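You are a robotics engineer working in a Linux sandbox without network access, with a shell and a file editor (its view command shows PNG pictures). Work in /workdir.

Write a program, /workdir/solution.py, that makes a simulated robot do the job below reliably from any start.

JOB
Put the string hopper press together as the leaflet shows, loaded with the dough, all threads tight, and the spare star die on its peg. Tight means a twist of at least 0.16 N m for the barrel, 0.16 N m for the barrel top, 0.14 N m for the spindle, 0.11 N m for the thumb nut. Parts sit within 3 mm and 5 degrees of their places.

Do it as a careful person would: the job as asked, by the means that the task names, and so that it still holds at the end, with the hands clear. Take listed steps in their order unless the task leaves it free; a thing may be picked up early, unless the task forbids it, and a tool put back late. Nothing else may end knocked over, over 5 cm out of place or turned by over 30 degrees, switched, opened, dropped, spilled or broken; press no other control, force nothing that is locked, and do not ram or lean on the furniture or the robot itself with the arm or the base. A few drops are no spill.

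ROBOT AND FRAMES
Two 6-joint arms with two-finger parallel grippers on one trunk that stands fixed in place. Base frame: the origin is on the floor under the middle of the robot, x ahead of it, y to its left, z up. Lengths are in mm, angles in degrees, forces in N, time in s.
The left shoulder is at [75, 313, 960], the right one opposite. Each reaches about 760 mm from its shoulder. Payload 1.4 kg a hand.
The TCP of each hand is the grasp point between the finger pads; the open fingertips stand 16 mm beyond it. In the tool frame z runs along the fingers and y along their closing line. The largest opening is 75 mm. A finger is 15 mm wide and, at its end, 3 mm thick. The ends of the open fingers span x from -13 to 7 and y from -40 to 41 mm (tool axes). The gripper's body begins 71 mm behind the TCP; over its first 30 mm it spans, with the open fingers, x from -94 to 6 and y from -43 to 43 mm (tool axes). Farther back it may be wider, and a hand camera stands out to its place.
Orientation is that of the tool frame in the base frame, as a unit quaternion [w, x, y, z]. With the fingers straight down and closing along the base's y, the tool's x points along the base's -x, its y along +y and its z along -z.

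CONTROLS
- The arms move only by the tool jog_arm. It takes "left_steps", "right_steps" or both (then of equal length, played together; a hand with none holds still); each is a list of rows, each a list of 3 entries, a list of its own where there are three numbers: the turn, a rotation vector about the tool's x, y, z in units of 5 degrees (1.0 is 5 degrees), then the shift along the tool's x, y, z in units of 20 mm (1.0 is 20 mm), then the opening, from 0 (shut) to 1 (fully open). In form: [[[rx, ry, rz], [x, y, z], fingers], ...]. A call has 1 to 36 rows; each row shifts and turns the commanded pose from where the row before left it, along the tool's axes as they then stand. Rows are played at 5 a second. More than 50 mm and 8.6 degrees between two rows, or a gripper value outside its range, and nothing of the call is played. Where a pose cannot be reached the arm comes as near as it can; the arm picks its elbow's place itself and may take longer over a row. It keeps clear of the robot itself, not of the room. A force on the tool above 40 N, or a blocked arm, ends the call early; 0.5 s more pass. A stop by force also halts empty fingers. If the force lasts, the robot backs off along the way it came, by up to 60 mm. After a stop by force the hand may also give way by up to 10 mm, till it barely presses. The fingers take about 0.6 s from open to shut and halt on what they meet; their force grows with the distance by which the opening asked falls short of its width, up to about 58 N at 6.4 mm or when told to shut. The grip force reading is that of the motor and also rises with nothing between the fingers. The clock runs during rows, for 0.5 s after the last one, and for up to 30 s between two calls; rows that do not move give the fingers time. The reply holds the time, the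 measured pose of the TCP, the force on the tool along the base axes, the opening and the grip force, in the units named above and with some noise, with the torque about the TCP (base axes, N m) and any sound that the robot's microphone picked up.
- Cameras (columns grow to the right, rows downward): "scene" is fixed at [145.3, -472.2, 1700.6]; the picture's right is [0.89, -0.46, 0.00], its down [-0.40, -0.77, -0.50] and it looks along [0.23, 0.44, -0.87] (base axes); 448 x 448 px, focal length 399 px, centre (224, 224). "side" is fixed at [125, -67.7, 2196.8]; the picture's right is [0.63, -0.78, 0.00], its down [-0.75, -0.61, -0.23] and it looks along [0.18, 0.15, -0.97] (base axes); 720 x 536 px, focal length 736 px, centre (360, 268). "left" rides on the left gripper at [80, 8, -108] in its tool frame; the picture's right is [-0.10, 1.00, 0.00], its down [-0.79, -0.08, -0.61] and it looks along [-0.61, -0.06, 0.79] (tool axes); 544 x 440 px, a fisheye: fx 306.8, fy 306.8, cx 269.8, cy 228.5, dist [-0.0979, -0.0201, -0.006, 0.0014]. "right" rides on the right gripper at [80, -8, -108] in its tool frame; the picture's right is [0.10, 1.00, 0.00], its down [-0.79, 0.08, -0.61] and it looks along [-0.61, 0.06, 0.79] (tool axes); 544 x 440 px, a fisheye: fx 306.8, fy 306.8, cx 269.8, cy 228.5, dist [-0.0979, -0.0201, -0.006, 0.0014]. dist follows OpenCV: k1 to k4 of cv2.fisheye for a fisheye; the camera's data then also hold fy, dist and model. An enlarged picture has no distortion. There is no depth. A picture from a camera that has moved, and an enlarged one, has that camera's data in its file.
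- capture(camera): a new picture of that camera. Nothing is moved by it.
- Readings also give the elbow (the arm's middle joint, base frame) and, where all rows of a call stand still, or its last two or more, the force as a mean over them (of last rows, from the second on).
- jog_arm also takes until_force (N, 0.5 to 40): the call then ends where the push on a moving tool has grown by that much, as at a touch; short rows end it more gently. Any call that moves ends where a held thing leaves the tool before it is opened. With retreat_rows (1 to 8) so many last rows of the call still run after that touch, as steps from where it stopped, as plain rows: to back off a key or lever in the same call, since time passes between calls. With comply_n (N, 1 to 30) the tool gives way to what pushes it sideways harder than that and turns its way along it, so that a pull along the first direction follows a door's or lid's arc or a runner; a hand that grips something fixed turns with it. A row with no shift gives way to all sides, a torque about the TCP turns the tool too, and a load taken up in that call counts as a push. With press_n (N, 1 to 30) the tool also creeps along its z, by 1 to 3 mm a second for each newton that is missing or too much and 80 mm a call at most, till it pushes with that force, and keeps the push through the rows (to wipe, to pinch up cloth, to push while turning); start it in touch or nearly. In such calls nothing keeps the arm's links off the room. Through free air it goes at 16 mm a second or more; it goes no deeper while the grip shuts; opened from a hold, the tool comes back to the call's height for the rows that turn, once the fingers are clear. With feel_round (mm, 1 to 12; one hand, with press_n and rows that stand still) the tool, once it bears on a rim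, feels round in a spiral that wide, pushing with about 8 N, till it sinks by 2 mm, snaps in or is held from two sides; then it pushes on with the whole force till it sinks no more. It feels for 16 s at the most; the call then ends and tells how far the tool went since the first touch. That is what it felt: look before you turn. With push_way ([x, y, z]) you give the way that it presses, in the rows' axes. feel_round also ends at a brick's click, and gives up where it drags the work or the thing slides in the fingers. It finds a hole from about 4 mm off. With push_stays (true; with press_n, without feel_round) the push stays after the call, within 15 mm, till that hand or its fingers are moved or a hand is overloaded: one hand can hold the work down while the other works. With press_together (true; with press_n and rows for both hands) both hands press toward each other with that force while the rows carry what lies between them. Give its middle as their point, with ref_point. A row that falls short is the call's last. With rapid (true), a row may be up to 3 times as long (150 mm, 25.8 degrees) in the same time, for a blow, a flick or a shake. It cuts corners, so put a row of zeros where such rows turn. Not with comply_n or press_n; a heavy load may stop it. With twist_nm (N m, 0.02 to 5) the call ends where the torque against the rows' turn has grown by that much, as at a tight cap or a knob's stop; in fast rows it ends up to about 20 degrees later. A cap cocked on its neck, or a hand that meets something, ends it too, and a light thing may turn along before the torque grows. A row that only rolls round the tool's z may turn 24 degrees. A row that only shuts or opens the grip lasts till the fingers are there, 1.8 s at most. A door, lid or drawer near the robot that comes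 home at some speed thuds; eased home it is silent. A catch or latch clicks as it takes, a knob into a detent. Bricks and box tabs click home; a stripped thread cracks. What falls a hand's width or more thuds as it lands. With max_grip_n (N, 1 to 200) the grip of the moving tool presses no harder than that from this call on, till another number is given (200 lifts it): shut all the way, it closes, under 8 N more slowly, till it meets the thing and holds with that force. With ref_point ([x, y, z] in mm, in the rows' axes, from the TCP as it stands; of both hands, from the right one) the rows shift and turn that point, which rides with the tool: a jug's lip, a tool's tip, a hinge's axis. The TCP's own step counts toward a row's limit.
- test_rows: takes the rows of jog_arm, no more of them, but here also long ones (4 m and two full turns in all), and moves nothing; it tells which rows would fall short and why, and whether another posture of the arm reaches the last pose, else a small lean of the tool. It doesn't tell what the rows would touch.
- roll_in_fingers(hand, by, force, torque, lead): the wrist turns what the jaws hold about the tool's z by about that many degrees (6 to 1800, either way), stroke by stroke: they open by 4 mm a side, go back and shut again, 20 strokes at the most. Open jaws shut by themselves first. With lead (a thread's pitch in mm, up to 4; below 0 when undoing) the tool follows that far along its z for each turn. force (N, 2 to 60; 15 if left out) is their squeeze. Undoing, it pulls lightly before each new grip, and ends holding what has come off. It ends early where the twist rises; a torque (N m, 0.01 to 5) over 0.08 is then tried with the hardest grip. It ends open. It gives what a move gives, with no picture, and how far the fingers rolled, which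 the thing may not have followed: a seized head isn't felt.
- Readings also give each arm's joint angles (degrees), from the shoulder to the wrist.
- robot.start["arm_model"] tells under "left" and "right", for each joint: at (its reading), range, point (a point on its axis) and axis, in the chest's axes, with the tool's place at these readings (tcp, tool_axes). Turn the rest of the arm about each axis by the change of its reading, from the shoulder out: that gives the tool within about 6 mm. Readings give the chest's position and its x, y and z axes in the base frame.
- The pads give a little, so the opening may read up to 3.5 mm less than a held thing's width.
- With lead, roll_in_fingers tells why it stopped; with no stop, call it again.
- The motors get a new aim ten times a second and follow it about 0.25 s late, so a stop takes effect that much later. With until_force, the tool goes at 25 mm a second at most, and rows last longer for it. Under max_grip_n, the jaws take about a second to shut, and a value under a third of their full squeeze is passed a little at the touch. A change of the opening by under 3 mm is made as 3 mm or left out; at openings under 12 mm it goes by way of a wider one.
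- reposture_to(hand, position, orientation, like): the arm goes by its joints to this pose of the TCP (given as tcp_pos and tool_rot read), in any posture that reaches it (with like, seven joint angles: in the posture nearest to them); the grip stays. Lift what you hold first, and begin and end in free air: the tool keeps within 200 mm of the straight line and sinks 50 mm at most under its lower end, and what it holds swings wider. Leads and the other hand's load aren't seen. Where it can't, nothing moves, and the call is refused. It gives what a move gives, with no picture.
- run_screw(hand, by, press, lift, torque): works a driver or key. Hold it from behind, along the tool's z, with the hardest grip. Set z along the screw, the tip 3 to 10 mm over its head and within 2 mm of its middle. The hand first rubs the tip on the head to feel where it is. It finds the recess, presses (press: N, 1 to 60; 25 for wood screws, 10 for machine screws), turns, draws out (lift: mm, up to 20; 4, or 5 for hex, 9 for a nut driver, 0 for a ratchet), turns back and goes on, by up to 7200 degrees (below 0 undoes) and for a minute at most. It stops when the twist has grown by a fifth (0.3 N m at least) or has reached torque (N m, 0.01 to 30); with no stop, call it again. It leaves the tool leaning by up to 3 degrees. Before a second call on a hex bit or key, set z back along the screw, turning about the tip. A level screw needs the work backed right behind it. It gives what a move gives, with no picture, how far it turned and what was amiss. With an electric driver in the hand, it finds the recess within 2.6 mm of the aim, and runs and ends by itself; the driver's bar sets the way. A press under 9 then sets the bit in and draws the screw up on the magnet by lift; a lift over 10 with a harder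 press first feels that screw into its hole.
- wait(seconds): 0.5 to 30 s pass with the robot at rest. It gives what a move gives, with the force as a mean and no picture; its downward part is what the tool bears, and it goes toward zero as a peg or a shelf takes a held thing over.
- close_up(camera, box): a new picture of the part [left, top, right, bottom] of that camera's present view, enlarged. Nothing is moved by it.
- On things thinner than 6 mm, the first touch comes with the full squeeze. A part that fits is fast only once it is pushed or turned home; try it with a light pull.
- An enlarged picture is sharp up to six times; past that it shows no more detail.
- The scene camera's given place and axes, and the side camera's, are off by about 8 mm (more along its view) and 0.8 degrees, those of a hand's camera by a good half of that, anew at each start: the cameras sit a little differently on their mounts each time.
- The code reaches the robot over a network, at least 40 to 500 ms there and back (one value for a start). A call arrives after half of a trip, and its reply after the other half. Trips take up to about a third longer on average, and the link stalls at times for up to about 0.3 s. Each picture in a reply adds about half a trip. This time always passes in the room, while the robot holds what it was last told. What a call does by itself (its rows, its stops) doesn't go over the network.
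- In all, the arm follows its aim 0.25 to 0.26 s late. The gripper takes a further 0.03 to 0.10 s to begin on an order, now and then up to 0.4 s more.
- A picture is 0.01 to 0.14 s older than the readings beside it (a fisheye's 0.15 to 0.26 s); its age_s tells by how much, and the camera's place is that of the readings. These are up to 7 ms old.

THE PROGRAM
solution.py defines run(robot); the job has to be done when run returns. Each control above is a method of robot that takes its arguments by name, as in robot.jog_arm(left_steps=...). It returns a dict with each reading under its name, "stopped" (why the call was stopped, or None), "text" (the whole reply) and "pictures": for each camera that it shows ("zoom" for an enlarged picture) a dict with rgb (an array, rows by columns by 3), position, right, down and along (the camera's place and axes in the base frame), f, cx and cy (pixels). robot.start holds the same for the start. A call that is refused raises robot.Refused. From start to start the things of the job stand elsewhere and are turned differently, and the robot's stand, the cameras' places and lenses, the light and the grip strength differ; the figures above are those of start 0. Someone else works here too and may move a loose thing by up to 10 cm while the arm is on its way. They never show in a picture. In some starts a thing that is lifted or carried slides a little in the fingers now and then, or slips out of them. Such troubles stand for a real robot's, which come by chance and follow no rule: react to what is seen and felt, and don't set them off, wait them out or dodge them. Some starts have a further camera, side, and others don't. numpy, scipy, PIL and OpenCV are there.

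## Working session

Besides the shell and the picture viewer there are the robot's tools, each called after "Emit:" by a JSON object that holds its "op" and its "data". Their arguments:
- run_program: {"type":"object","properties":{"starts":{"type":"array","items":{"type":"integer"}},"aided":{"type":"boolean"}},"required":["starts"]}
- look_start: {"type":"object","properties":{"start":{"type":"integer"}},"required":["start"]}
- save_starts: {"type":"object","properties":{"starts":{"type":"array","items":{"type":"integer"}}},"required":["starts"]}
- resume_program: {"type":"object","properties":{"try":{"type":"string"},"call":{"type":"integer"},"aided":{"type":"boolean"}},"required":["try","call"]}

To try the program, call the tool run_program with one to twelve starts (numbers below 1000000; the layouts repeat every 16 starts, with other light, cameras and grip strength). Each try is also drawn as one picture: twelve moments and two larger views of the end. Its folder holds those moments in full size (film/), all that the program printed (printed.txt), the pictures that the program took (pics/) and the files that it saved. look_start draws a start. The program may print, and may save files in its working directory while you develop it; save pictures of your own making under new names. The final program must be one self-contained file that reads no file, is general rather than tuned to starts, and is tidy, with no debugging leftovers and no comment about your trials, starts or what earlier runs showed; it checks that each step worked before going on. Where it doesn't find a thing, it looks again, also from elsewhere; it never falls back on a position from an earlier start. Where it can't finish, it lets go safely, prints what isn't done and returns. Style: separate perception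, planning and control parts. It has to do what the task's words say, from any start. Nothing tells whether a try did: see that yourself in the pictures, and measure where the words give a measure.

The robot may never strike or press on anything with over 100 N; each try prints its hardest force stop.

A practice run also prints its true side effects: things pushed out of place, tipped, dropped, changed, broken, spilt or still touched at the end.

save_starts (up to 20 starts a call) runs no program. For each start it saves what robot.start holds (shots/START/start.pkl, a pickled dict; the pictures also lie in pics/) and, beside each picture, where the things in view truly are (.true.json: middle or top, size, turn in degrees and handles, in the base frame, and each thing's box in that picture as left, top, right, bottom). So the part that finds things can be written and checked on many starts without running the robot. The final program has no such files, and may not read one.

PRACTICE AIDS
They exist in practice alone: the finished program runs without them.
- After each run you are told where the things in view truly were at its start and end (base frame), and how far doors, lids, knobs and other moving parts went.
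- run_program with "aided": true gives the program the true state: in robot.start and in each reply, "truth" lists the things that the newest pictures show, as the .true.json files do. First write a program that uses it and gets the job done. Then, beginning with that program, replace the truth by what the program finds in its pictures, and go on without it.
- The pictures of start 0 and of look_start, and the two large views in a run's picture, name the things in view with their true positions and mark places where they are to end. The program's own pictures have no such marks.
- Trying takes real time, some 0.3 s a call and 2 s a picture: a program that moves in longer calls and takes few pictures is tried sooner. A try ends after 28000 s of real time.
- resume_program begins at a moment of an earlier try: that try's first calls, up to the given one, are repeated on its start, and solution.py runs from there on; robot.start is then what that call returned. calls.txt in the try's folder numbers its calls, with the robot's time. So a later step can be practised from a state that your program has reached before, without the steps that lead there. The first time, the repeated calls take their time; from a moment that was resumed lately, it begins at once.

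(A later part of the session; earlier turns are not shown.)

```bash
cd /workdir; cat src/25_chain.py src/30_fit.py src/32_search.py src/34_reckon.py
```

```text
class Chain:
    """One arm's joints, as its readings tell them."""

    def __init__(self, model, chest):
        self.used = [i for i, (low, high) in enumerate(model["range"]) if high > low]
        self.zero = np.array(model["at"], float)[self.used]
        self.low, self.high = np.array(model["range"], float)[self.used].T
        self.points = apply(chest, model["point"])[self.used]
        self.axes = unit(np.array(model["axis"], float)[self.used]) @ chest[:3, :3].T
        axes = Rotation.from_matrix(np.array(model["tool_axes"], float).T).as_matrix()
        self.tool = chest @ pose(model["tcp"], axes)

    def forward(self, joints):
        """The tool's pose, its twist for a degree of each joint, and the joints' places."""
        turn, shift, points, axes = np.eye(3), np.zeros(3), [], []
        for point, axis, change in zip(self.points, self.axes, joints - self.zero):
            points.append(turn @ point + shift)
            axes.append(turn @ axis)
            turn = turn @ rotation(axis * change)
            shift = points[-1] - turn @ point
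        tool, points, axes = pose(shift, turn) @ self.tool, np.array(points), np.array(axes)
        rates = np.c_[np.radians(np.cross(axes, tool[:3, 3] - points)), axes].T
        return tool, rates, points


def solve_joints(forward, target, joints, low=-np.inf, high=np.inf):
    """Joint angles within the limits that bring the tool to the target, or None."""
    weights, last = np.array([1, 1, 1, 4, 4, 4.0]), np.inf
    for _ in range(30):
        tool, rates = forward(joints)[:2]
        miss, rates = difference(target, tool) * weights, rates * weights[:, None]
        if norm(miss) < 0.03:
            return joints
        if abs(last - norm(miss)) < 0.003 * norm(miss):
            break
        change = np.linalg.solve(rates.T @ rates + 0.02 * np.eye(6), rates.T @ miss)
        change *= min(1.0, 30 / max(np.abs(change).max(), 1e-9))
        joints, last = np.clip(joints + change, low, high), norm(miss)
    return None


# ======================================================================
# Perception: pictures, and fitting models to their edges
# ======================================================================

PIXEL_MIDDLE = 0.5
FIELD_ANGLE = 1.25      # radians off a camera's axis up to which its lens model is trusted
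EDGE_CONTRAST = 12.0
FAINTEST_EDGE = 0.2
EDGE_NOISE = 1.2        # pixels


def camera_pose(picture):
    axes = np.array([picture["right"], picture["down"], picture["along"]], float).T
    return pose(picture["position"], Rotation.from_matrix(axes).as_matrix())


def pick_pixels(image, pixels):
    flat = np.asarray(pixels, np.float32).reshape(-1, 2)
    padded = np.resize(flat, (-(-len(flat) // 512), 512, 2))
    values = cv2.remap(image, padded, None, cv2.INTER_LINEAR, borderMode=cv2.BORDER_REPLICATE)
    return values.reshape(padded.shape[0] * 512, -1)[:len(flat)].reshape(*pixels.shape[:-1], -1)


def ramp(values, low, high):
    return np.clip((values - low) / (high - low), 0, 1)


class View:
    """A picture, with the pose of its camera and the things known to stand before it."""

    def __init__(self, picture, frame=None):
        self.rgb = picture["rgb"]
        self.height, self.width = self.rgb.shape[:2]
        self.f = float(picture["f"])
        self.centre = np.array([picture["cx"], picture["cy"]], float) - PIXEL_MIDDLE
        self.dist = np.array(picture["dist"], float) if "dist" in picture else None
        self.pose = camera_pose(picture) if frame is None else frame
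        self.screens = []
        self.smoothed, self.classes = {}, {}

    @property
    def eye(self):
        return self.pose[:3, 3]

    def bend(self, angle):
        k1, k2, k3, k4 = self.dist
        square = angle * angle
        return angle * (1 + square * (k1 + square * (k2 + square * (k3 + square * k4))))

    def project(self, points):
        """Pixels of points in the base frame; far outside the picture for those not in sight."""
        local = apply(inverse(self.pose), np.atleast_2d(points))
        radial = np.maximum(np.hypot(local[:, 0], local[:, 1]), 1e-9)
        angle = np.arctan2(radial, local[:, 2])
        limited = np.minimum(angle, FIELD_ANGLE)
        spread = np.tan(limited) if self.dist is None else self.bend(limited)
        spread = np.where(angle > FIELD_ANGLE, 20.0, spread)
        return self.centre + local[:, :2] * (self.f * spread / radial)[:, None]

    def rays(self, pixels):
        flat = (np.atleast_2d(pixels) - self.centre) / self.f
        if self.dist is not None:
            radial = np.maximum(np.linalg.norm(flat, axis=1), 1e-9)
            angles = np.linspace(0, FIELD_ANGLE, 200)
            flat = flat * (np.tan(np.interp(radial, self.bend(angles), angles)) / radial)[:, None]
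        return unit(np.c_[flat, np.ones(len(flat))]) @ self.pose[:3, :3].T

    def on_level(self, pixels, z):
        """Where the sight lines through these pixels meet the height z."""
        rays = self.rays(pixels)
        return self.eye + rays * ((z - self.eye[2]) / np.minimum(rays[:, 2], -1e-6))[:, None]

    def inside(self, pixels, margin=2):
        return ((pixels >= margin) & (pixels <= (self.width - 1 - margin,
                                                 self.height - 1 - margin))).all(-1)

    def shows(self, points):
        return self.inside(self.project(points)) & ~Group(self.screens).hides(points, self.eye)

    def scale(self, point):
        """Pixels for a millimetre at this point."""
        return self.f / norm(point - self.eye)

    def sample(self, pixels, blur=0.8):
        """Colours at these pixels, with the dark tones stretched."""
        if blur not in self.smoothed:
            tones = 100 * np.log(self.rgb.astype(np.float32) + 60)
            self.smoothed[blur] = cv2.GaussianBlur(tones, (0, 0), blur)
        return pick_pixels(self.smoothed[blur], pixels)

    def colour(self, *names):
        """How much each pixel belongs to one of these colour classes, from 0 to 1."""
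        if not self.classes:
            rgb = cv2.GaussianBlur(self.rgb.astype(np.float32), (0, 0), 0.8) + 4
            hue, saturation, value = cv2.split(cv2.cvtColor(rgb, cv2.COLOR_RGB2HSV))
            hue = wrap(hue)
            green = ramp(rgb[..., 1] / np.maximum(rgb[..., 0], rgb[..., 2]), 1.04, 1.10)
            self.classes = {
                "green": green * ramp(value, 35, 55),
                "red": ramp(abs(hue - 3), 15, 9) * ramp(saturation, 0.32, 0.45),
                "wood": ramp(abs(hue - 22), 15, 10) * ramp(saturation, 0.3, 0.4),
                "brass": ramp(abs(hue - 43), 22, 15) * ramp(saturation, 0.36, 0.5),
                "pale": ramp(saturation, 0.34, 0.24) * ramp(value, 100, 135) * (1 - green)}
        return np.max([self.classes[name] for name in names], 0).astype(np.float32)

    @cached_property
    def blind(self):
        """The pixels in which the hand or what it holds is in the way."""
        size = (self.width // 6, self.height // 6)
        pixels = (np.stack(np.meshgrid(*map(np.arange, size)), -1).reshape(-1, 2) + 0.5) * 6
        hidden = Group(self.screens).hides(self.eye + 400 * self.rays(pixels), self.eye)
        mask = cv2.dilate(hidden.reshape(size[::-1]).astype(np.float32), np.ones((2, 2)))
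        return cv2.resize(mask, (self.width, self.height))

    def silhouette(self, body):
        mask = np.zeros((self.height, self.width), np.uint8)
        for hull in body.hulls():
            corners = np.round(16 * self.project(hull)).astype(np.int32)
            cv2.fillConvexPoly(mask, cv2.convexHull(corners), 1, cv2.LINE_8, 4)
        return mask


class Outline:
    """The edges of one body that one view should show."""

    def __init__(self, view, body, obstacles=(), spacing=5.0):
        self.view, self.body = view, body
        step = max(spacing / view.scale(body.position), 0.5)
        points, tangents = body.edges(view.eye, step)
        seen = view.inside(view.project(points), 4)
        seen[seen] = ~Group([body, *obstacles]).hides(points[seen], view.eye)
        self.points = apply(inverse(body.pose), points[seen])
        self.tangents = tangents[seen] @ body.pose[:3, :3]

    def __len__(self):
        return len(self.points)

    def place(self):
        """The edge points in the base frame, their pixels, and the edges' normals there."""
        points = apply(self.body.pose, self.points)
        pixels = self.view.project(points)
        ahead = self.view.project(points + 0.1 * self.tangents @ self.body.pose[:3, :3].T)
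        along = unit(ahead - pixels)
        return points, pixels, np.c_[-along[:, 1], along[:, 0]]

    def contrast(self, pixels, normals, blur):
        """How strongly the picture changes across the edges at these pixels, from 0 to 1."""
        along = normals[..., ::-1] * (1, -1) * 1.5 * blur
        change = sum(self.view.sample(pixels + 0.7 * blur * normals + k * along, blur)
                     - self.view.sample(pixels - 0.7 * blur * normals + k * along, blur)
                     for k in (-1, 1))
        strength = np.linalg.norm(change, axis=-1) / 2
        return strength / (strength + EDGE_CONTRAST) * self.view.inside(pixels)

    def offsets(self, reach):
        """For each point, the way along its normal to the likeliest edge, and its worth."""
        _, pixels, normals = self.place()
        blur = 0.8 if reach < 5 else 1.4 if reach < 10 else 2.4
        count = np.ceil(reach / blur * 1.6)
        steps = np.arange(-count, count + 1) * blur / 1.6
        strength = self.contrast(pixels[:, None] + steps[:, None] * normals[:, None],
                                 normals[:, None], blur)
        before, middle, after = strength[:, :-2], strength[:, 1:-1], strength[:, 2:]
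        peak = (middle >= before) & (middle > after) & (middle > FAINTEST_EDGE)
        way = steps[1:-1] + (blur / 3.2) * (before - after) / np.minimum(
            before - 2 * middle + after, -1e-6)
        merit = np.where(peak, middle * np.exp(-2.0 * (steps[1:-1] / reach) ** 2), 0)
        rows, best = np.arange(len(pixels)), merit.argmax(1)
        return way[rows, best] * peak[rows, best], (middle * peak)[rows, best]

    def support(self, reach=2.0):
        """The share of the edge points that have an edge of the picture close by."""
        if len(self) < 8:
            return 0.0
        way, worth = self.offsets(max(reach, 2.0) + 1)
        return float(np.mean((worth > 0) & (np.abs(way) < reach)))

    def best_shift(self, reach):
        """The shift in the picture, up to reach pixels, that suits the edges best."""
        _, pixels, normals = self.place()
        every = slice(None, None, max(1, len(pixels) // 150))
        shift = np.zeros(2)
        while reach > 2:
            blur = 0.8 if reach < 12 else 1.4 if reach < 24 else 2.4
            count = np.ceil(reach / blur / 1.5)
            line = np.arange(-count, count + 1) * blur * 1.5
            grid = shift + np.stack(np.meshgrid(line, line), -1).reshape(-1, 2)
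            scores = self.contrast(pixels[every] + grid[:, None], normals[None, every], blur)
            shift = grid[scores.mean(1).argmax()]
            reach = 0 if blur == 0.8 else 2.5 * blur
        return shift


@dataclass
class Fit:
    """Where a body was seen, how surely, and the share of its edges that bear it out."""

    pose: np.ndarray
    covariance: np.ndarray
    support: float


def fit_edges(view, expected, spread, obstacles=(), slide=0.0, reach=8.0):
    """Moves a body from its expected pose till it lies on the picture's edges.

    spread is that pose's covariance, or its six standard deviations. The body is first slid
    across the picture by up to slide mm; then edges are sought up to reach pixels away.
    """
    covariance = np.asarray(spread, float)
    covariance = covariance if covariance.ndim == 2 else np.diag(covariance ** 2)
    prior = np.linalg.inv(covariance)
    body, obstacles = Group(expected.shapes, expected.pose), [*view.screens, *obstacles]
    outline = Outline(view, body, obstacles)
    if slide and len(outline) >= 8:
        middle = outline.place()[0].mean(0)
        shift = outline.best_shift(min(slide * view.scale(middle), 90))
        ray = view.rays(view.project(middle) + shift)[0]
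        body.pose = shifted(body.pose, view.eye + ray * norm(middle - view.eye) - middle)
    reaches = [r for r in (20, 14, 10, 7, 5, 3, 2, 2) if r <= reach]
    for stage, radius in enumerate(reaches):
        if stage == len(reaches) - 2 or (stage == 0 and slide) or radius == 10:
            outline = Outline(view, body, obstacles)
        if len(outline) < 8:
            return Fit(expected.pose, covariance, 0.0)
        _, pixels, normals = outline.place()
        way, worth = outline.offsets(radius)
        found = pixels + way[:, None] * normals
        for _ in range(3):
            points = apply(body.pose, outline.points)
            pixels = view.project(points)
            gradient = np.stack([((view.project(points + 0.05 * axis) - pixels) * normals).sum(1)
                                 for axis in np.eye(3)], 1) / 0.05
            rates = np.c_[gradient, np.radians(np.cross(points - body.position, gradient))]
            miss = ((found - pixels) * normals).sum(1)
            weight = worth / (1 + (3 * miss / radius) ** 2) ** 2 / max(EDGE_NOISE, radius / 2) ** 2
            matrix = prior + rates.T @ (rates * weight[:, None])
            vector = prior @ difference(expected.pose, body.pose) + rates.T @ (miss * weight)
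            body.pose = nudged(body.pose, np.linalg.solve(matrix, vector))
    return Fit(body.pose, np.linalg.inv(matrix), outline.support())


# ======================================================================
# Perception: searching a picture for a part
# ======================================================================

WORK_AREA = ((120.0, 800.0), (-560.0, 640.0))       # what the arms can reach of the table
SURE = 0.5      # the score over which a sighting needs no other to bear it out


def in_work_area(point):
    return all(low < value < high for value, (low, high) in zip(point, WORK_AREA))


def waiting(kind, frame):
    """The part as it waits to be taken."""
    return Group([*kind.shapes, Group(kind.holder, blank=True)], frame)


def match_colour(view, kind, body, reach=0):
    """Slides the part's silhouette by up to reach pixels to where its colour fills it and ends.

    Returns a score of at most 1, and the shift.
    """
    shape = view.silhouette(Group(kind.patch or kind.shapes, body.pose))
    left, top, width, height = cv2.boundingRect(shape)
    rim = max(2, int(0.12 * np.sqrt(shape.sum())))
    if not 12 < shape.sum() < 0.5 * shape.size:
        return 0.0, np.zeros(2)
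    pad = rim + reach

    def window(image, margin):
        image = cv2.copyMakeBorder(image, pad, pad, pad, pad, cv2.BORDER_CONSTANT, value=0)
        return image[top + pad - margin:top + pad + height + margin,
                     left + pad - margin:left + pad + width + margin].astype(np.float32)

    inner = window(shape, rim)
    outer = cv2.dilate(inner, cv2.getStructuringElement(cv2.MORPH_ELLIPSE, (2 * rim + 1,) * 2)) - inner
    seen = window(1 - view.blind, pad)
    colour = window(view.colour(*kind.colours), pad) * seen
    filled, spilt = (cv2.matchTemplate(colour, mask, cv2.TM_CCORR) / np.maximum(
        cv2.matchTemplate(seen, mask, cv2.TM_CCORR), 0.75 * mask.sum()) for mask in (inner, outer))
    _, score, _, place = cv2.minMaxLoc(filled - spilt)
    return score, np.array(place, float) - reach


def colour_candidates(view, kind, table):
    """Poses at which patches of the part's colour could be the part, the likeliest first."""
    mask = (view.colour(kind.colours[0]) * (1 - view.blind) > 0.5).astype(np.uint8)
    mask = cv2.morphologyEx(mask, cv2.MORPH_CLOSE, np.ones((3, 3)))
    _, _, stats, middles = cv2.connectedComponentsWithStats(mask)
    lift = UP * kind.height * (0.2 if kind is STAND else 0.7)
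    level, found = table + kind.rest + lift[2], []
    for (_, _, width, height, area), middle in zip(stats[1:], middles[1:]):
        spot = view.on_level(middle, level)[0]
        size = view.scale(spot) * kind.radius
        if not in_work_area(spot) or not 0.1 * size < np.sqrt(area) < 3 * size + 60 * view.scale(spot):
            continue
        tried = []
        for yaw in np.arange(0, kind.period, 12) if kind.period > 90 else [0]:
            body = Group(kind.shapes, pose(spot - lift, UP * yaw))
            for reach in (int(max(width / 2, height / 2, size)), 3):
                score, shift = match_colour(view, kind, body, reach)
                moved = view.on_level(view.project(body.position + lift) + shift, level)[0]
                body.pose[:3, 3] = moved - lift
                if score < 0.2:
                    break
            tried.append((score, body.pose))
        found += sorted(tried, key=lambda item: -item[0])[:3]
    return [frame for score, frame in sorted(found, key=lambda item: -item[0]) if score > 0.25]


def search(view, kind, table, doubt=3.0, most=4):
    """Sightings (score, pose) of the part in the view, the best first.

    doubt is how far the table's height and the camera's place may be off.
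    """
    spread = (15, 15, doubt + 2, doubt / 6, doubt / 6, 10 if kind.period > 90 else 0.01)
    sightings = []
    for frame in colour_candidates(view, kind, table)[:most]:
        seen = fit_edges(view, waiting(kind, frame), spread, reach=10 if kind is STAND else 5)
        body = waiting(kind, seen.pose)
        edges = Outline(view, body, view.screens).support(1.2)
        sightings.append((edges * max(match_colour(view, kind, body, 1)[0], 0), seen.pose))
    return sorted(sightings, key=lambda item: -item[0])


# ======================================================================
# Perception: where the hands and the stand truly are
# ======================================================================

SIDES = ("left", "right")
USUAL_TABLE = 720.0
# An arm's errors, six of each: of its joints' zeros, of its foot, of its tool, the joints'
# play, their sag under load, and a slack that holds only near the present posture.
ZEROS, FOOT, TOOL, PLAY, SAG, SLACK = (slice(i, i + 6) for i in range(0, 36, 6))
SLACK_SPREAD = np.array([0.8, 0.8, 0.8, 0.2, 0.2, 0.2])
ERROR_SPREAD = np.r_[[3.0] * 6, 8, 8, 8, 1, 1, 1, 0.7, 0.7, 0.7, 0.4, 0.4, 0.4,
                     [0.08] * 6, [0.1] * 6, SLACK_SPREAD]
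USUAL_PLAY = np.array([-0.15, 0, 0, 0, -0.08, -0.08])
STAND_SLOT = slice(72, 78)


class Reckoner:
    """A Kalman filter that learns each arm's errors and the stand's pose from looks at it."""

    def __init__(self, chains):
        self.chains = chains
        self.slots = {side: slice(36 * i, 36 * i + 36) for i, side in enumerate(SIDES)}
        self.errors = np.zeros(72)
        for slot in self.slots.values():
            self.errors[slot][PLAY] = USUAL_PLAY
        self.stand = upright(0, 0, USUAL_TABLE)
        self.covariance = np.diag(np.r_[ERROR_SPREAD, ERROR_SPREAD, 50, 50, 25, 0.03, 0.03, 20] ** 2)

    @property
    def table(self):
        return self.stand[2, 3]

    def forward(self, side, joints, play):
        """Like Chain.forward, for the true tool; also how its pose hangs on the errors."""
        chain, errors = self.chains[side], self.errors[self.slots[side]]
        lever = chain.forward(joints)[1][2]
        tool, rates, places = chain.forward(
            joints + errors[ZEROS] + errors[PLAY] * play + errors[SAG] * lever)
        tool = shifted(turned(tool, errors[FOOT][3:], places[0]), errors[FOOT][:3])
        axes = np.kron(np.eye(2), tool[:3, :3])
        tool = nudged(tool, axes @ errors[TOOL] + errors[SLACK])
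        return tool, rates, places, np.hstack([rates, carry_twist(places[0], tool[:3, 3]), axes,
                                               rates * play, rates * lever, np.eye(6)])

    def note_motion(self, side, degrees):
        """An arm has moved by so many degrees, which wears off what was known of its slack."""
        kept = np.exp(-degrees / 15)
        slack = np.arange(78)[self.slots[side]][SLACK]
        self.errors[slack] *= kept
        self.covariance[slack] *= kept
        self.covariance[:, slack] *= kept
        self.covariance[slack, slack] += (1 - kept ** 2) * SLACK_SPREAD ** 2

    def doubt_stand(self, shift, turn):
        """The stand may have slid by about this much."""
        self.covariance[STAND_SLOT, STAND_SLOT] += np.diag([shift, shift, 0, 0, 0, turn]) ** 2

    def put_stand(self, frame):
        self.stand = upright(*frame[:2, 3], self.table, yaw_of(frame))
        self.doubt_stand(30, 10)

    def sight_model(self, side, joints, play):
        """How the stand's apparent pose hangs on all errors, and that pose's covariance."""
        tool, _, _, rates = self.forward(side, joints, play)
        matrix = np.zeros((6, 78))
        matrix[:, self.slots[side]] = -carry_twist(tool[:3, 3], self.stand[:3, 3]) @ rates
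        matrix[:, STAND_SLOT] = np.eye(6)
        return matrix, matrix @ self.covariance @ matrix.T

    def take_in(self, side, joints, play, seen):
        """Learns from a fit of the stand that was made with sight_model's covariance."""
        miss = difference(seen.pose, self.stand)
        matrix, spread = self.sight_model(side, joints, play)
        if miss @ np.linalg.solve(spread, miss) > 25:
            self.doubt_stand(2 + norm(miss[:2]), 0.5 + abs(miss[5]))
            matrix, spread = self.sight_model(side, joints, play)
        gain = self.covariance @ matrix.T @ np.linalg.inv(spread)
        change = gain @ miss
        self.errors += change[:72]
        self.stand = nudged(self.stand, change[STAND_SLOT])
        self.covariance -= gain @ (spread - seen.covariance) @ gain.T
        self.covariance = (self.covariance + self.covariance.T) / 2
```

```bash
cd /workdir; cat src/36_world.py src/40_plan.py
```

```text
class World:
    """What is known of the table: the press so far, the loose parts, and the bare top."""

    CELL = 5.0

    def __init__(self, reckoner):
        self.reckoner = reckoner
        self.fitted = {}        # the parts in the press, with their poses in the stand's frame
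        self.loose = {}         # the other parts, with their poses,
        self.trust = {}         # how sure these are,
        self.refuted = []       # and where they turned out not to be
        axes = [np.arange(low, high, self.CELL) for low, high in WORK_AREA]
        self.cells = np.stack(np.meshgrid(*axes, indexing="ij"), -1)
        self.bare = np.zeros(self.cells.shape[:2], bool)

    @property
    def stand(self):
        return self.reckoner.stand

    @property
    def table(self):
        return self.reckoner.table

    def press(self, without=None, doubted=None):
        """The press as it stands. A doubted part hides what is behind it, but shows no edges."""
        return Group([*STAND.shapes, *(Group(kind.shapes, frame, blank=kind is doubted)
                                       for kind, frame in self.fitted.items()
                                       if kind is not without)], self.stand)

    def others(self, without=None):
        return [waiting(kind, frame) for kind, frame in self.loose.items() if kind is not without]

    def obstacles(self, without=None):
        return [*([] if without is STAND else [self.press(without)]), *self.others(without)]

    def map_bare_table(self, view):
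        points = np.c_[self.cells.reshape(-1, 2), np.full(self.bare.size, self.table)]
        green = pick_pixels(view.colour("green"), view.project(points))[:, 0] > 0.6
        steep = unit(view.eye - points)[:, 2] > 0.5
        self.bare |= (green & steep & view.shows(points)).reshape(self.bare.shape)

    def fix_hand(self, arm, view, doubted=None, slide=4.0):
        """Finds the hand's pose against the press from a picture of it. Tells if that worked.

        If the press does not look as expected, it may have slid or turned on the table.
        """
        state = arm.side, arm.joints, arm.play

        def fit(turn, slide, doubt=0.0):
            press = self.press(doubted=doubted)
            press.pose = nudged(press.pose, np.r_[0, 0, 0, UP * turn])
            spread = self.reckoner.sight_model(*state)[1] + np.diag([64, 64, 0, 0, 0, 25]) * doubt
            return fit_edges(view, press, spread, self.others(), slide, 20 if doubt else 14)

        seen = best = fit(0, slide)
        for turn, slide in ((0, 4), (0, 20), (-12, 10), (12, 10), (-24, 10), (24, 10)):
            if best.support < 0.82:
                best = max(best, fit(turn, slide, doubt=1), key=lambda fit: fit.support)
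        if best.support > max(seen.support + 0.08, 0.6):
            self.reckoner.put_stand(best.pose)
            seen = fit(0, 0)
        if seen.support > 0.6:
            self.reckoner.take_in(*state, seen)
            arm.place_view(view)
        return seen.support > 0.6

    def fix_part(self, view, kind, slide=10.0):
        """Finds a loose part's exact pose from a close picture. Tells if it is there."""
        spread = (slide, slide, 3, 0.4, 0.4, 5 if kind.period > 90 else 0.01)
        seen = fit_edges(view, waiting(kind, self.loose[kind]), spread, self.obstacles(kind), slide, 14)
        coloured = match_colour(view, kind, Group([], seen.pose), 2)[0] > 0.2
        there = seen.support > (0.55 if coloured else 0.8)
        if there:
            self.loose[kind] = upright(*seen.pose[:3, 3], yaw_of(seen.pose))
        return there

    def fix_height(self, view, kind):
        """Checks how far down its thread a part has come. Tells if it stands on the axis."""
        body = Group(kind.shapes, self.stand @ self.fitted[kind])
        seen = fit_edges(view, body, (0.3, 0.3, 3, 0.3, 0.3, 0.01), [self.press(kind)], reach=14)
        level = seen.pose[2, 3] - self.table
        if seen.support > 0.55 and abs(level - self.fitted[kind][2, 3]) > 0.8:
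            self.fitted[kind][2, 3] = level - 0.3
        return seen.support > 0.55

    def find_in_seat(self, view, kind):
        """Where a part lies in or near its seat, or None; and whether it is truly seated."""
        seat = self.stand @ pose(kind.seat, self.fitted[kind][:3, :3])
        spread = (1.5, 1.5, 3, 2, 2, 5 if kind is HANDLE else 0.01)
        seen = fit_edges(view, Group(kind.shapes, seat), spread, [self.press(kind)], reach=20)
        if seen.support < 0.55:
            return None, False
        miss, sight = difference(seen.pose, seat), unit(seat[:3, 3] - view.eye)
        return seen.pose, (norm(np.cross(sight, miss[:3])) < 1.8 and abs(sight @ miss[:3]) < 4
                           and norm(miss[3:5]) < kind.rocking)

    def fix_square(self, view):
        """Finds how the spindle's square is turned."""
        frame, square = self.stand @ self.fitted[SPINDLE], SPINDLE.shapes[1:]
        frame = fit_edges(view, Group(SPINDLE.shapes[:1], frame), (1, 1, 1, 0.3, 0.3, 0.01),
                          [Group(square, frame)]).pose
        yaws, scores = np.arange(0, 90, 1.5), []
        for yaw in yaws:
            outline = Outline(view, Group(square, frame @ pose(turn=UP * yaw)),
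                              [Group(SPINDLE.shapes[:1], frame), *view.screens], spacing=2)
            scores.append(outline.contrast(*outline.place()[1:], 1.4).mean() if len(outline) else 0)
        self.fitted[SPINDLE] = self.fitted[SPINDLE] @ pose(turn=UP * yaws[np.argmax(scores)])

    def find_stand(self, views, doubt):
        """Searches pictures for the stand. Tells if it was found."""
        sightings = [s for view in views for s in search(view, STAND, self.table, doubt)[:1]]
        score, frame = max(sightings, key=lambda item: item[0], default=(0, None))
        if score > 0.3:
            self.reckoner.put_stand(frame)
        return score > 0.3

    def find_parts(self, view):
        """Searches a picture for all loose parts; of two claims on a place the surer one wins."""
        claims = [(min(self.trust[kind], SURE + 0.05), kind, frame)
                  for kind, frame in self.loose.items()]
        for kind in (kind for kind in PARTS if kind not in self.fitted):
            for score, frame in search(view, kind, self.table):
                score *= 1 - 0.6 * ramp(norm(frame[:3, 3] - view.eye), 430, 750)
                score *= 0.6 ** sum(other is kind and norm(place - frame[:3, 3]) < 25
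                                    for other, place in self.refuted)
                claims += [(score, kind, frame)] * int(score > 0.22)
        self.loose, taken = {}, [self.press()]
        for score, kind, frame in sorted(claims, key=lambda claim: -claim[0]):
            middle = apply(frame, [UP * kind.height / 2])
            if kind not in self.loose and all(
                    body.distance(middle)[0] > 0.6 * min(kind.radius, 25)
                    and norm(body.position[:2] - middle[0, :2]) > 25 for body in taken):
                self.loose[kind], self.trust[kind] = frame, score
                taken.append(waiting(kind, frame))

    def knows(self, kind):
        return kind in self.loose and self.trust[kind] > SURE

    def refute(self, kind):
        """A part is not where it was thought to be."""
        self.refuted.append((kind, self.loose.pop(kind)[:3, 3]))


def fit_camera_mount(arm, view):
    """Corrects the camera's place on the hand by where it shows the fingers. Tells if it could."""
    hand, view.screens = view.screens[0], []
    about_camera = carry_twist(view.eye, hand.position)
    spread = about_camera @ np.diag([3, 3, 3, 0.3, 0.3, 0.3]) ** 2 @ about_camera.T
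    sight, seen = unit(hand.position - view.eye), None
    for depth in (0, -6, 6, -12, 12):
        start = Group(hand.shapes, shifted(hand.pose, depth * sight))
        if seen is None or seen.support < 0.92:
            fit = fit_edges(view, start, spread, slide=12, reach=20)
            seen = fit if seen is None or fit.support > seen.support else seen
    if seen.support > 0.8:
        arm.mount = inverse(seen.pose) @ view.pose
    arm.place_view(view)
    return seen.support > 0.8


def fit_hold(arm, view, obstacles=()):
    """Finds how the part sits in the fingers. Tells if it could."""
    shapes = view.screens.pop().shapes
    expected = Group(shapes, arm.tool @ arm.first_hold)
    axes = np.kron(np.eye(2), arm.tool[:3, :3])
    about_grip = carry_twist(apply(arm.tool, FINGERTIP), expected.position) @ axes
    covariance = about_grip @ np.diag(np.square((1.5, 1, 1.5, 1, 2, 2))) @ about_grip.T
    seen = fit_edges(view, expected, covariance, obstacles, slide=3, reach=14)
    if seen.support < 0.75:
        slid = fit_edges(view, expected, 16 * covariance, obstacles, slide=10, reach=20)
        if slid.support > seen.support + 0.12:
            seen, arm.first_hold = slid, inverse(arm.tool) @ slid.pose
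    if seen.support > 0.45:
        arm.hold = inverse(arm.tool) @ seen.pose
    arm.place_view(view)
    return seen.support > 0.45


def around(point, radius):
    """Points that span a ball, for a picture to take in."""
    return point + radius * np.vstack([np.eye(3), -np.eye(3)])


# ======================================================================
# Planning: postures, grasps and paths
# ======================================================================

STRAIGHT_ELBOW = 20.0
TILTS = range(0, 50, 5)
TRAVEL_ROOM = 30.0
LONGEST_STROKE = 150.0
RISE = 15.0         # how far over its mouth a part is brought before it is lined up


def hand_pose(tip, yaw, tilt):
    """The tool's pose with the fingertips at a point, tilted from down toward the bearing yaw."""
    axes = rotation((0, 0, yaw)) @ rotation((0, 180 - tilt, 0))
    return pose(tip - axes @ FINGERTIP, axes)


def hand_yaw(tool):
    return bearing(tool[:3, 1]) - 90


def hand_tilt(tool):
    return np.degrees(np.arctan2(tool[:3, 2] @ heading(hand_yaw(tool)), -tool[2, 2]))


def outward(arm, point):
    return bearing(point - arm.foot)


def reach(arm, tool, near=None, margin=3.0):
    """Joint angles for a pose of the tool that keep a margin to the limits, or None."""
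    low, high = arm.chain.low + margin, arm.chain.high - margin
    low[2] = max(low[2], STRAIGHT_ELBOW + 2 * margin)
    if near is None:
        swing = np.sign(arm.chain.axes[0, 2]) * outward(arm, tool[:3, 3])
        near = np.array([swing, 35, 85, 50, 90, 0.0])
    return solve_joints(arm.forward, tool, near, low, high)


def clearance(world, arm, joints, gap, without=None, tips=True):
    """The least room between the arm with its load and the things on the table."""
    tool, _, places, _ = arm.forward(joints)
    balls = hand_balls(5 * round(gap / 5))
    balls = balls if tips else balls[balls[:, 2] < 4]
    points = np.vstack([apply(tool, balls[:, :3]), np.linspace(places[2], places[4], 5)])
    radii = np.r_[balls[:, 3], [45] * 5]
    if arm.held and tips:
        corners = np.vstack(Group(arm.held.shapes, tool @ arm.hold).hulls())[::2]
        points, radii = np.vstack([points, corners]), np.r_[radii, np.zeros(len(corners))]
    room = min((points[:, 2] - radii).min() - world.table - TRAY_FLOOR, 60)
    for body in world.obstacles(without):
        near = np.linalg.norm(points[:, :2] - body.position[:2], axis=1) - radii < 130 + room
        if near.any():
            room = min(room, (body.distance(points[near]) - radii[near]).min())
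    return room


def straight_path(arm, goal, step=15.0):
    """Joint angles that take the hand to a pose along a straight line."""
    start, joints, path = arm.tool, arm.joints, []
    twist = difference(goal, start)
    count = 1 + int(max(norm(twist[:3]) / step, norm(twist[3:]) / 8))
    for share in np.arange(1, count + 1) / count:
        joints = reach(arm, nudged(start, share * twist), joints, margin=0.5)
        if joints is None:
            raise Trouble("a pose is out of reach")
        path.append(joints)
    return path


def raised(arm, joints, height):
    """The posture with the hand lifted to a height, and drawn in if it must be."""
    tool = arm.forward(joints)[0]
    inward = -heading(outward(arm, tool[:3, 3]))
    for drawn in range(0, 200, 20):
        lifted = shifted(tool, UP * max(height - tool[2, 3], 0) + inward * drawn)
        posture = reach(arm, lifted, joints)
        if posture is not None:
            return posture
    return joints


def free_path(world, arm, goal):
    """Joint angles that lead to the goal posture over the things on the table.

    Near its two ends, which may lie close to something, the path needs less room.
    """
    gap = max(arm.gap, arm.asked_gap)
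    ends = np.array([arm.forward(joints)[0][:3, 3] for joints in (arm.joints, goal)])
    rooms = np.array([clearance(world, arm, joints, gap) - 2 for joints in (arm.joints, goal)])

    def spare_room(joints):
        aside = np.linalg.norm(arm.forward(joints)[0][:2, 3] - ends[:, :2], axis=1)
        return clearance(world, arm, joints, gap) - min(TRAVEL_ROOM, *(rooms + 0.6 * aside))

    best = (-np.inf, [goal])
    for height in np.r_[0, np.arange(ends[:, 2].min() + 25, world.table + 380, 25)]:
        path = [raised(arm, arm.joints, height), raised(arm, goal, height), goal] if height else [goal]
        spare = np.inf
        for a, b in zip([arm.joints, *path], path):
            for joints in np.linspace(a, b, 3 + int(np.abs(b - a).max() / 2.5))[1:-1]:
                if spare > best[0]:
                    spare = min(spare, spare_room(joints))
        if spare >= 0:
            return path
        best = max(best, (spare, path), key=lambda item: item[0])
    if best[0] < 12 - TRAVEL_ROOM:
        raise Trouble("there is no free way for the arm")
    return best[1]


def vantage(world, arm, point, distance, turn=0.0, tilt=10.0, roll=0.0, below=10.0):
    """A posture in which the camera sees a point from a distance, clear of the fingertips."""
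    eye = arm.mount[:3, 3]
    sight = rotation((0, below, 0)) @ unit(FINGERTIP - eye)
    for more in range(0, 45, 5):
        for share in (1.0, 0.6):
            tool = hand_pose(np.zeros(3), outward(arm, point) + turn * share, tilt + more)
            tool = tool @ pose(turn=(roll * share, 0, 0))
            tool = shifted(tool, point - apply(tool, eye + sight * distance))
            joints = reach(arm, tool, margin=5)
            if joints is not None and clearance(world, arm, joints, FULL_GAP) > 40:
                return joints
    return None


def rate_posture(world, arm, tip, yaw, tilt, gap, rise, without=None):
    """What it costs to work at a point with this hand pose, coming from rise mm above."""
    joints = reach(arm, hand_pose(tip, yaw, tilt), margin=6)
    if joints is None or reach(arm, hand_pose(tip + UP * rise, yaw, tilt), joints, 4) is None:
        return np.inf
    room = clearance(world, arm, joints, gap, without, tips=False)
    return np.inf if room < 3 else 1.5 * max(14 - room, 0)


def best_yaw(world, arm, tip, yaws, *posture):
    """The cheapest of some bearings (cost, yaw) for the hand, its posture's cost included."""
    best = (np.inf, None)
    for cost, yaw in sorted(yaws):
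        if cost < best[0]:
            best = min(best, (cost + rate_posture(world, arm, tip, yaw, *posture), yaw),
                       key=lambda item: item[0])
    return best


def rate_yaws(arm, point, yaws=None):
    """These bearings, or all, each with a cost for turning the hand from straight out."""
    straight = outward(arm, point)
    yaws = straight + np.arange(-105, 106, 15) if yaws is None else yaws
    return [(0.08 * abs(wrap(yaw - straight)), yaw) for yaw in yaws]


def open_gap(kind):
    return min(kind.width + 22, FULL_GAP)


def grip_height(kind, tilt):
    """How high on a part the fingertips go; their low corners must keep off the tray."""
    return max(kind.grip, TRAY_FLOOR - kind.rest + 1 + 6 * np.sin(np.radians(tilt)))


def pick_yaws(world, arm, kind):
    """The bearings at which the hand may take a part."""
    frame = world.loose[kind]
    yaws = yaw_of(frame) + np.array([0, 180]) if kind is HANDLE else None
    return rate_yaws(arm, frame[:3, 3], yaws)


def plan_seating(world, arm, kind, tilt, shunned=()):
    """The cost and the bearing of the hand for bringing a part to its seat."""
    tip = apply(world.stand, (*kind.seat[:2], kind.release + grip_height(kind, tilt)))
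    if kind is HANDLE:
        yaws = rate_yaws(arm, tip, yaw_of(world.stand @ world.fitted[SPINDLE]) + np.arange(0, 360, 90))
    elif kind.pitch:
        # The hand comes wound back, with as long a first stroke before it as it can have.
        yaws = [(0.12 * (60 - back), outward(arm, tip) + back) for back in range(60, 10, -10)]
    else:
        yaws = rate_yaws(arm, tip)
    yaws = [(cost + 10 * sum(abs(wrap(yaw - other)) < 10 for other in shunned), yaw)
            for cost, yaw in yaws]
    return best_yaw(world, arm, tip, yaws, tilt, kind.width + 8, RISE + kind.mouth - kind.release)


def plan_grasp(world, arms, kind):
    """The arm, its tilt and its bearing for taking a part so that it can bring it to its seat."""
    best = (np.inf,)
    for arm in sorted(arms, key=lambda arm: norm(arm.foot - world.loose[kind][:3, 3])):
        far = 0.05 * norm((arm.foot - world.loose[kind][:3, 3])[:2])
        for tilt in sorted(TILTS, key=lambda tilt: abs(tilt - kind.tilt)):
            cost = far + 0.4 * abs(tilt - kind.tilt)
            if cost < best[0]:
                cost += plan_seating(world, arm, kind, tilt)[0]
            if cost < best[0]:
                tip = apply(world.loose[kind], UP * grip_height(kind, tilt))
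                more, yaw = best_yaw(world, arm, tip, pick_yaws(world, arm, kind), tilt,
                                     open_gap(kind), hover_height(kind), kind)
                best = min(best, (cost + more, arm, tilt, yaw), key=lambda item: item[0])
    if best[0] == np.inf:
        raise Trouble(f"the {kind.name} cannot be reached")
    return best[1:]


def hover_height(kind):
    """How far over its grip the hand waits before it comes down on a part."""
    return max(kind.height - kind.grip + 15, 28)


def carrying_pose(arm, point, yaw):
    """The tool's pose that holds its part upright on a point, with the hand at a bearing."""
    tool = turned(arm.tool, -lean_of(arm.tool @ arm.hold), point)
    tool = turned(tool, UP * (yaw - hand_yaw(tool)), point)
    return shifted(tool, point - (tool @ arm.hold)[:3, 3])


def stroke_range(world, arm, tool):
    """How far the hand can turn either way about the press's axis from this pose."""
    limits = []
    for step in (-5, 5):
        angle, joints = 0, reach(arm, tool)
        while joints is not None and abs(angle) < LONGEST_STROKE:
            joints = reach(arm, turned(tool, UP * (angle + step), world.stand[:3, 3]), joints, 9)
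            angle += step * (joints is not None)
        limits.append(angle)
    return limits


def plan_strokes(world, arm, tip, wanted):
    """The least tilt at which the hand can turn this far about a point, and its two end bearings.

    The less it is tilted, the truer the reading of the twist.
    """
    plans, straight = [], outward(arm, tip)
    for tilt in range(10, 50, 5):
        low, high = stroke_range(world, arm, hand_pose(tip, straight, tilt))
        plans.append((min(high - low, wanted) - 1.5 * tilt, tilt, straight + low, straight + high))
    _, tilt, low, high = max(plans)
    if high - low < 20:
        raise Trouble("the thread is out of reach")
    return tilt, low, high


def plan_drag(world, arms):
    """The shift over the bare table that brings the stand nearest to both arms."""
    x, length, width, corner = PLATE
    rim = np.array(slab(x, 0, 0, length, width, corner, 3))
    rim = apply(world.stand, np.vstack([np.linspace(a, b, 1 + int(norm(b - a) / 10), endpoint=False)
                                        for a, b in zip(rim, np.roll(rim, -1, 0))]))[:, :2]
    cells = np.c_[world.cells.reshape(-1, 2), np.full(world.bare.size, world.table + 6)]
    under = (world.press().distance(cells) < 14).reshape(world.bare.shape)
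    bare = cv2.morphologyEx((world.bare | under).astype(np.uint8), cv2.MORPH_CLOSE, np.ones((2, 2)))
    room = cv2.distanceTransform(bare, cv2.DIST_L2, 5) * world.CELL

    def room_at(shift):
        places = (rim + shift - world.cells[0, 0]) / world.CELL
        return pick_pixels(room, places[:, ::-1]).min()

    def cost(shift):
        ring = world.stand[:2, 3] + shift
        far = {side: norm(ring - arm.foot[:2]) for side, arm in arms.items()}
        return max(far["right"], far["left"] - 40, 400) + 0.05 * norm(shift)

    shifts = [np.array([dx, dy], float) for dx in range(-260, 1, 10) for dy in range(-120, 121, 10)]
    for shift in sorted(shifts, key=cost):
        if cost(shift) > cost(np.zeros(2)) - 15:
            break
        if all(room_at(shift * share) >= 8 + 10 * min(2 * share, 1) for share in np.linspace(1, 0.1, 10)):
            return np.r_[shift, 0]
    return None
```

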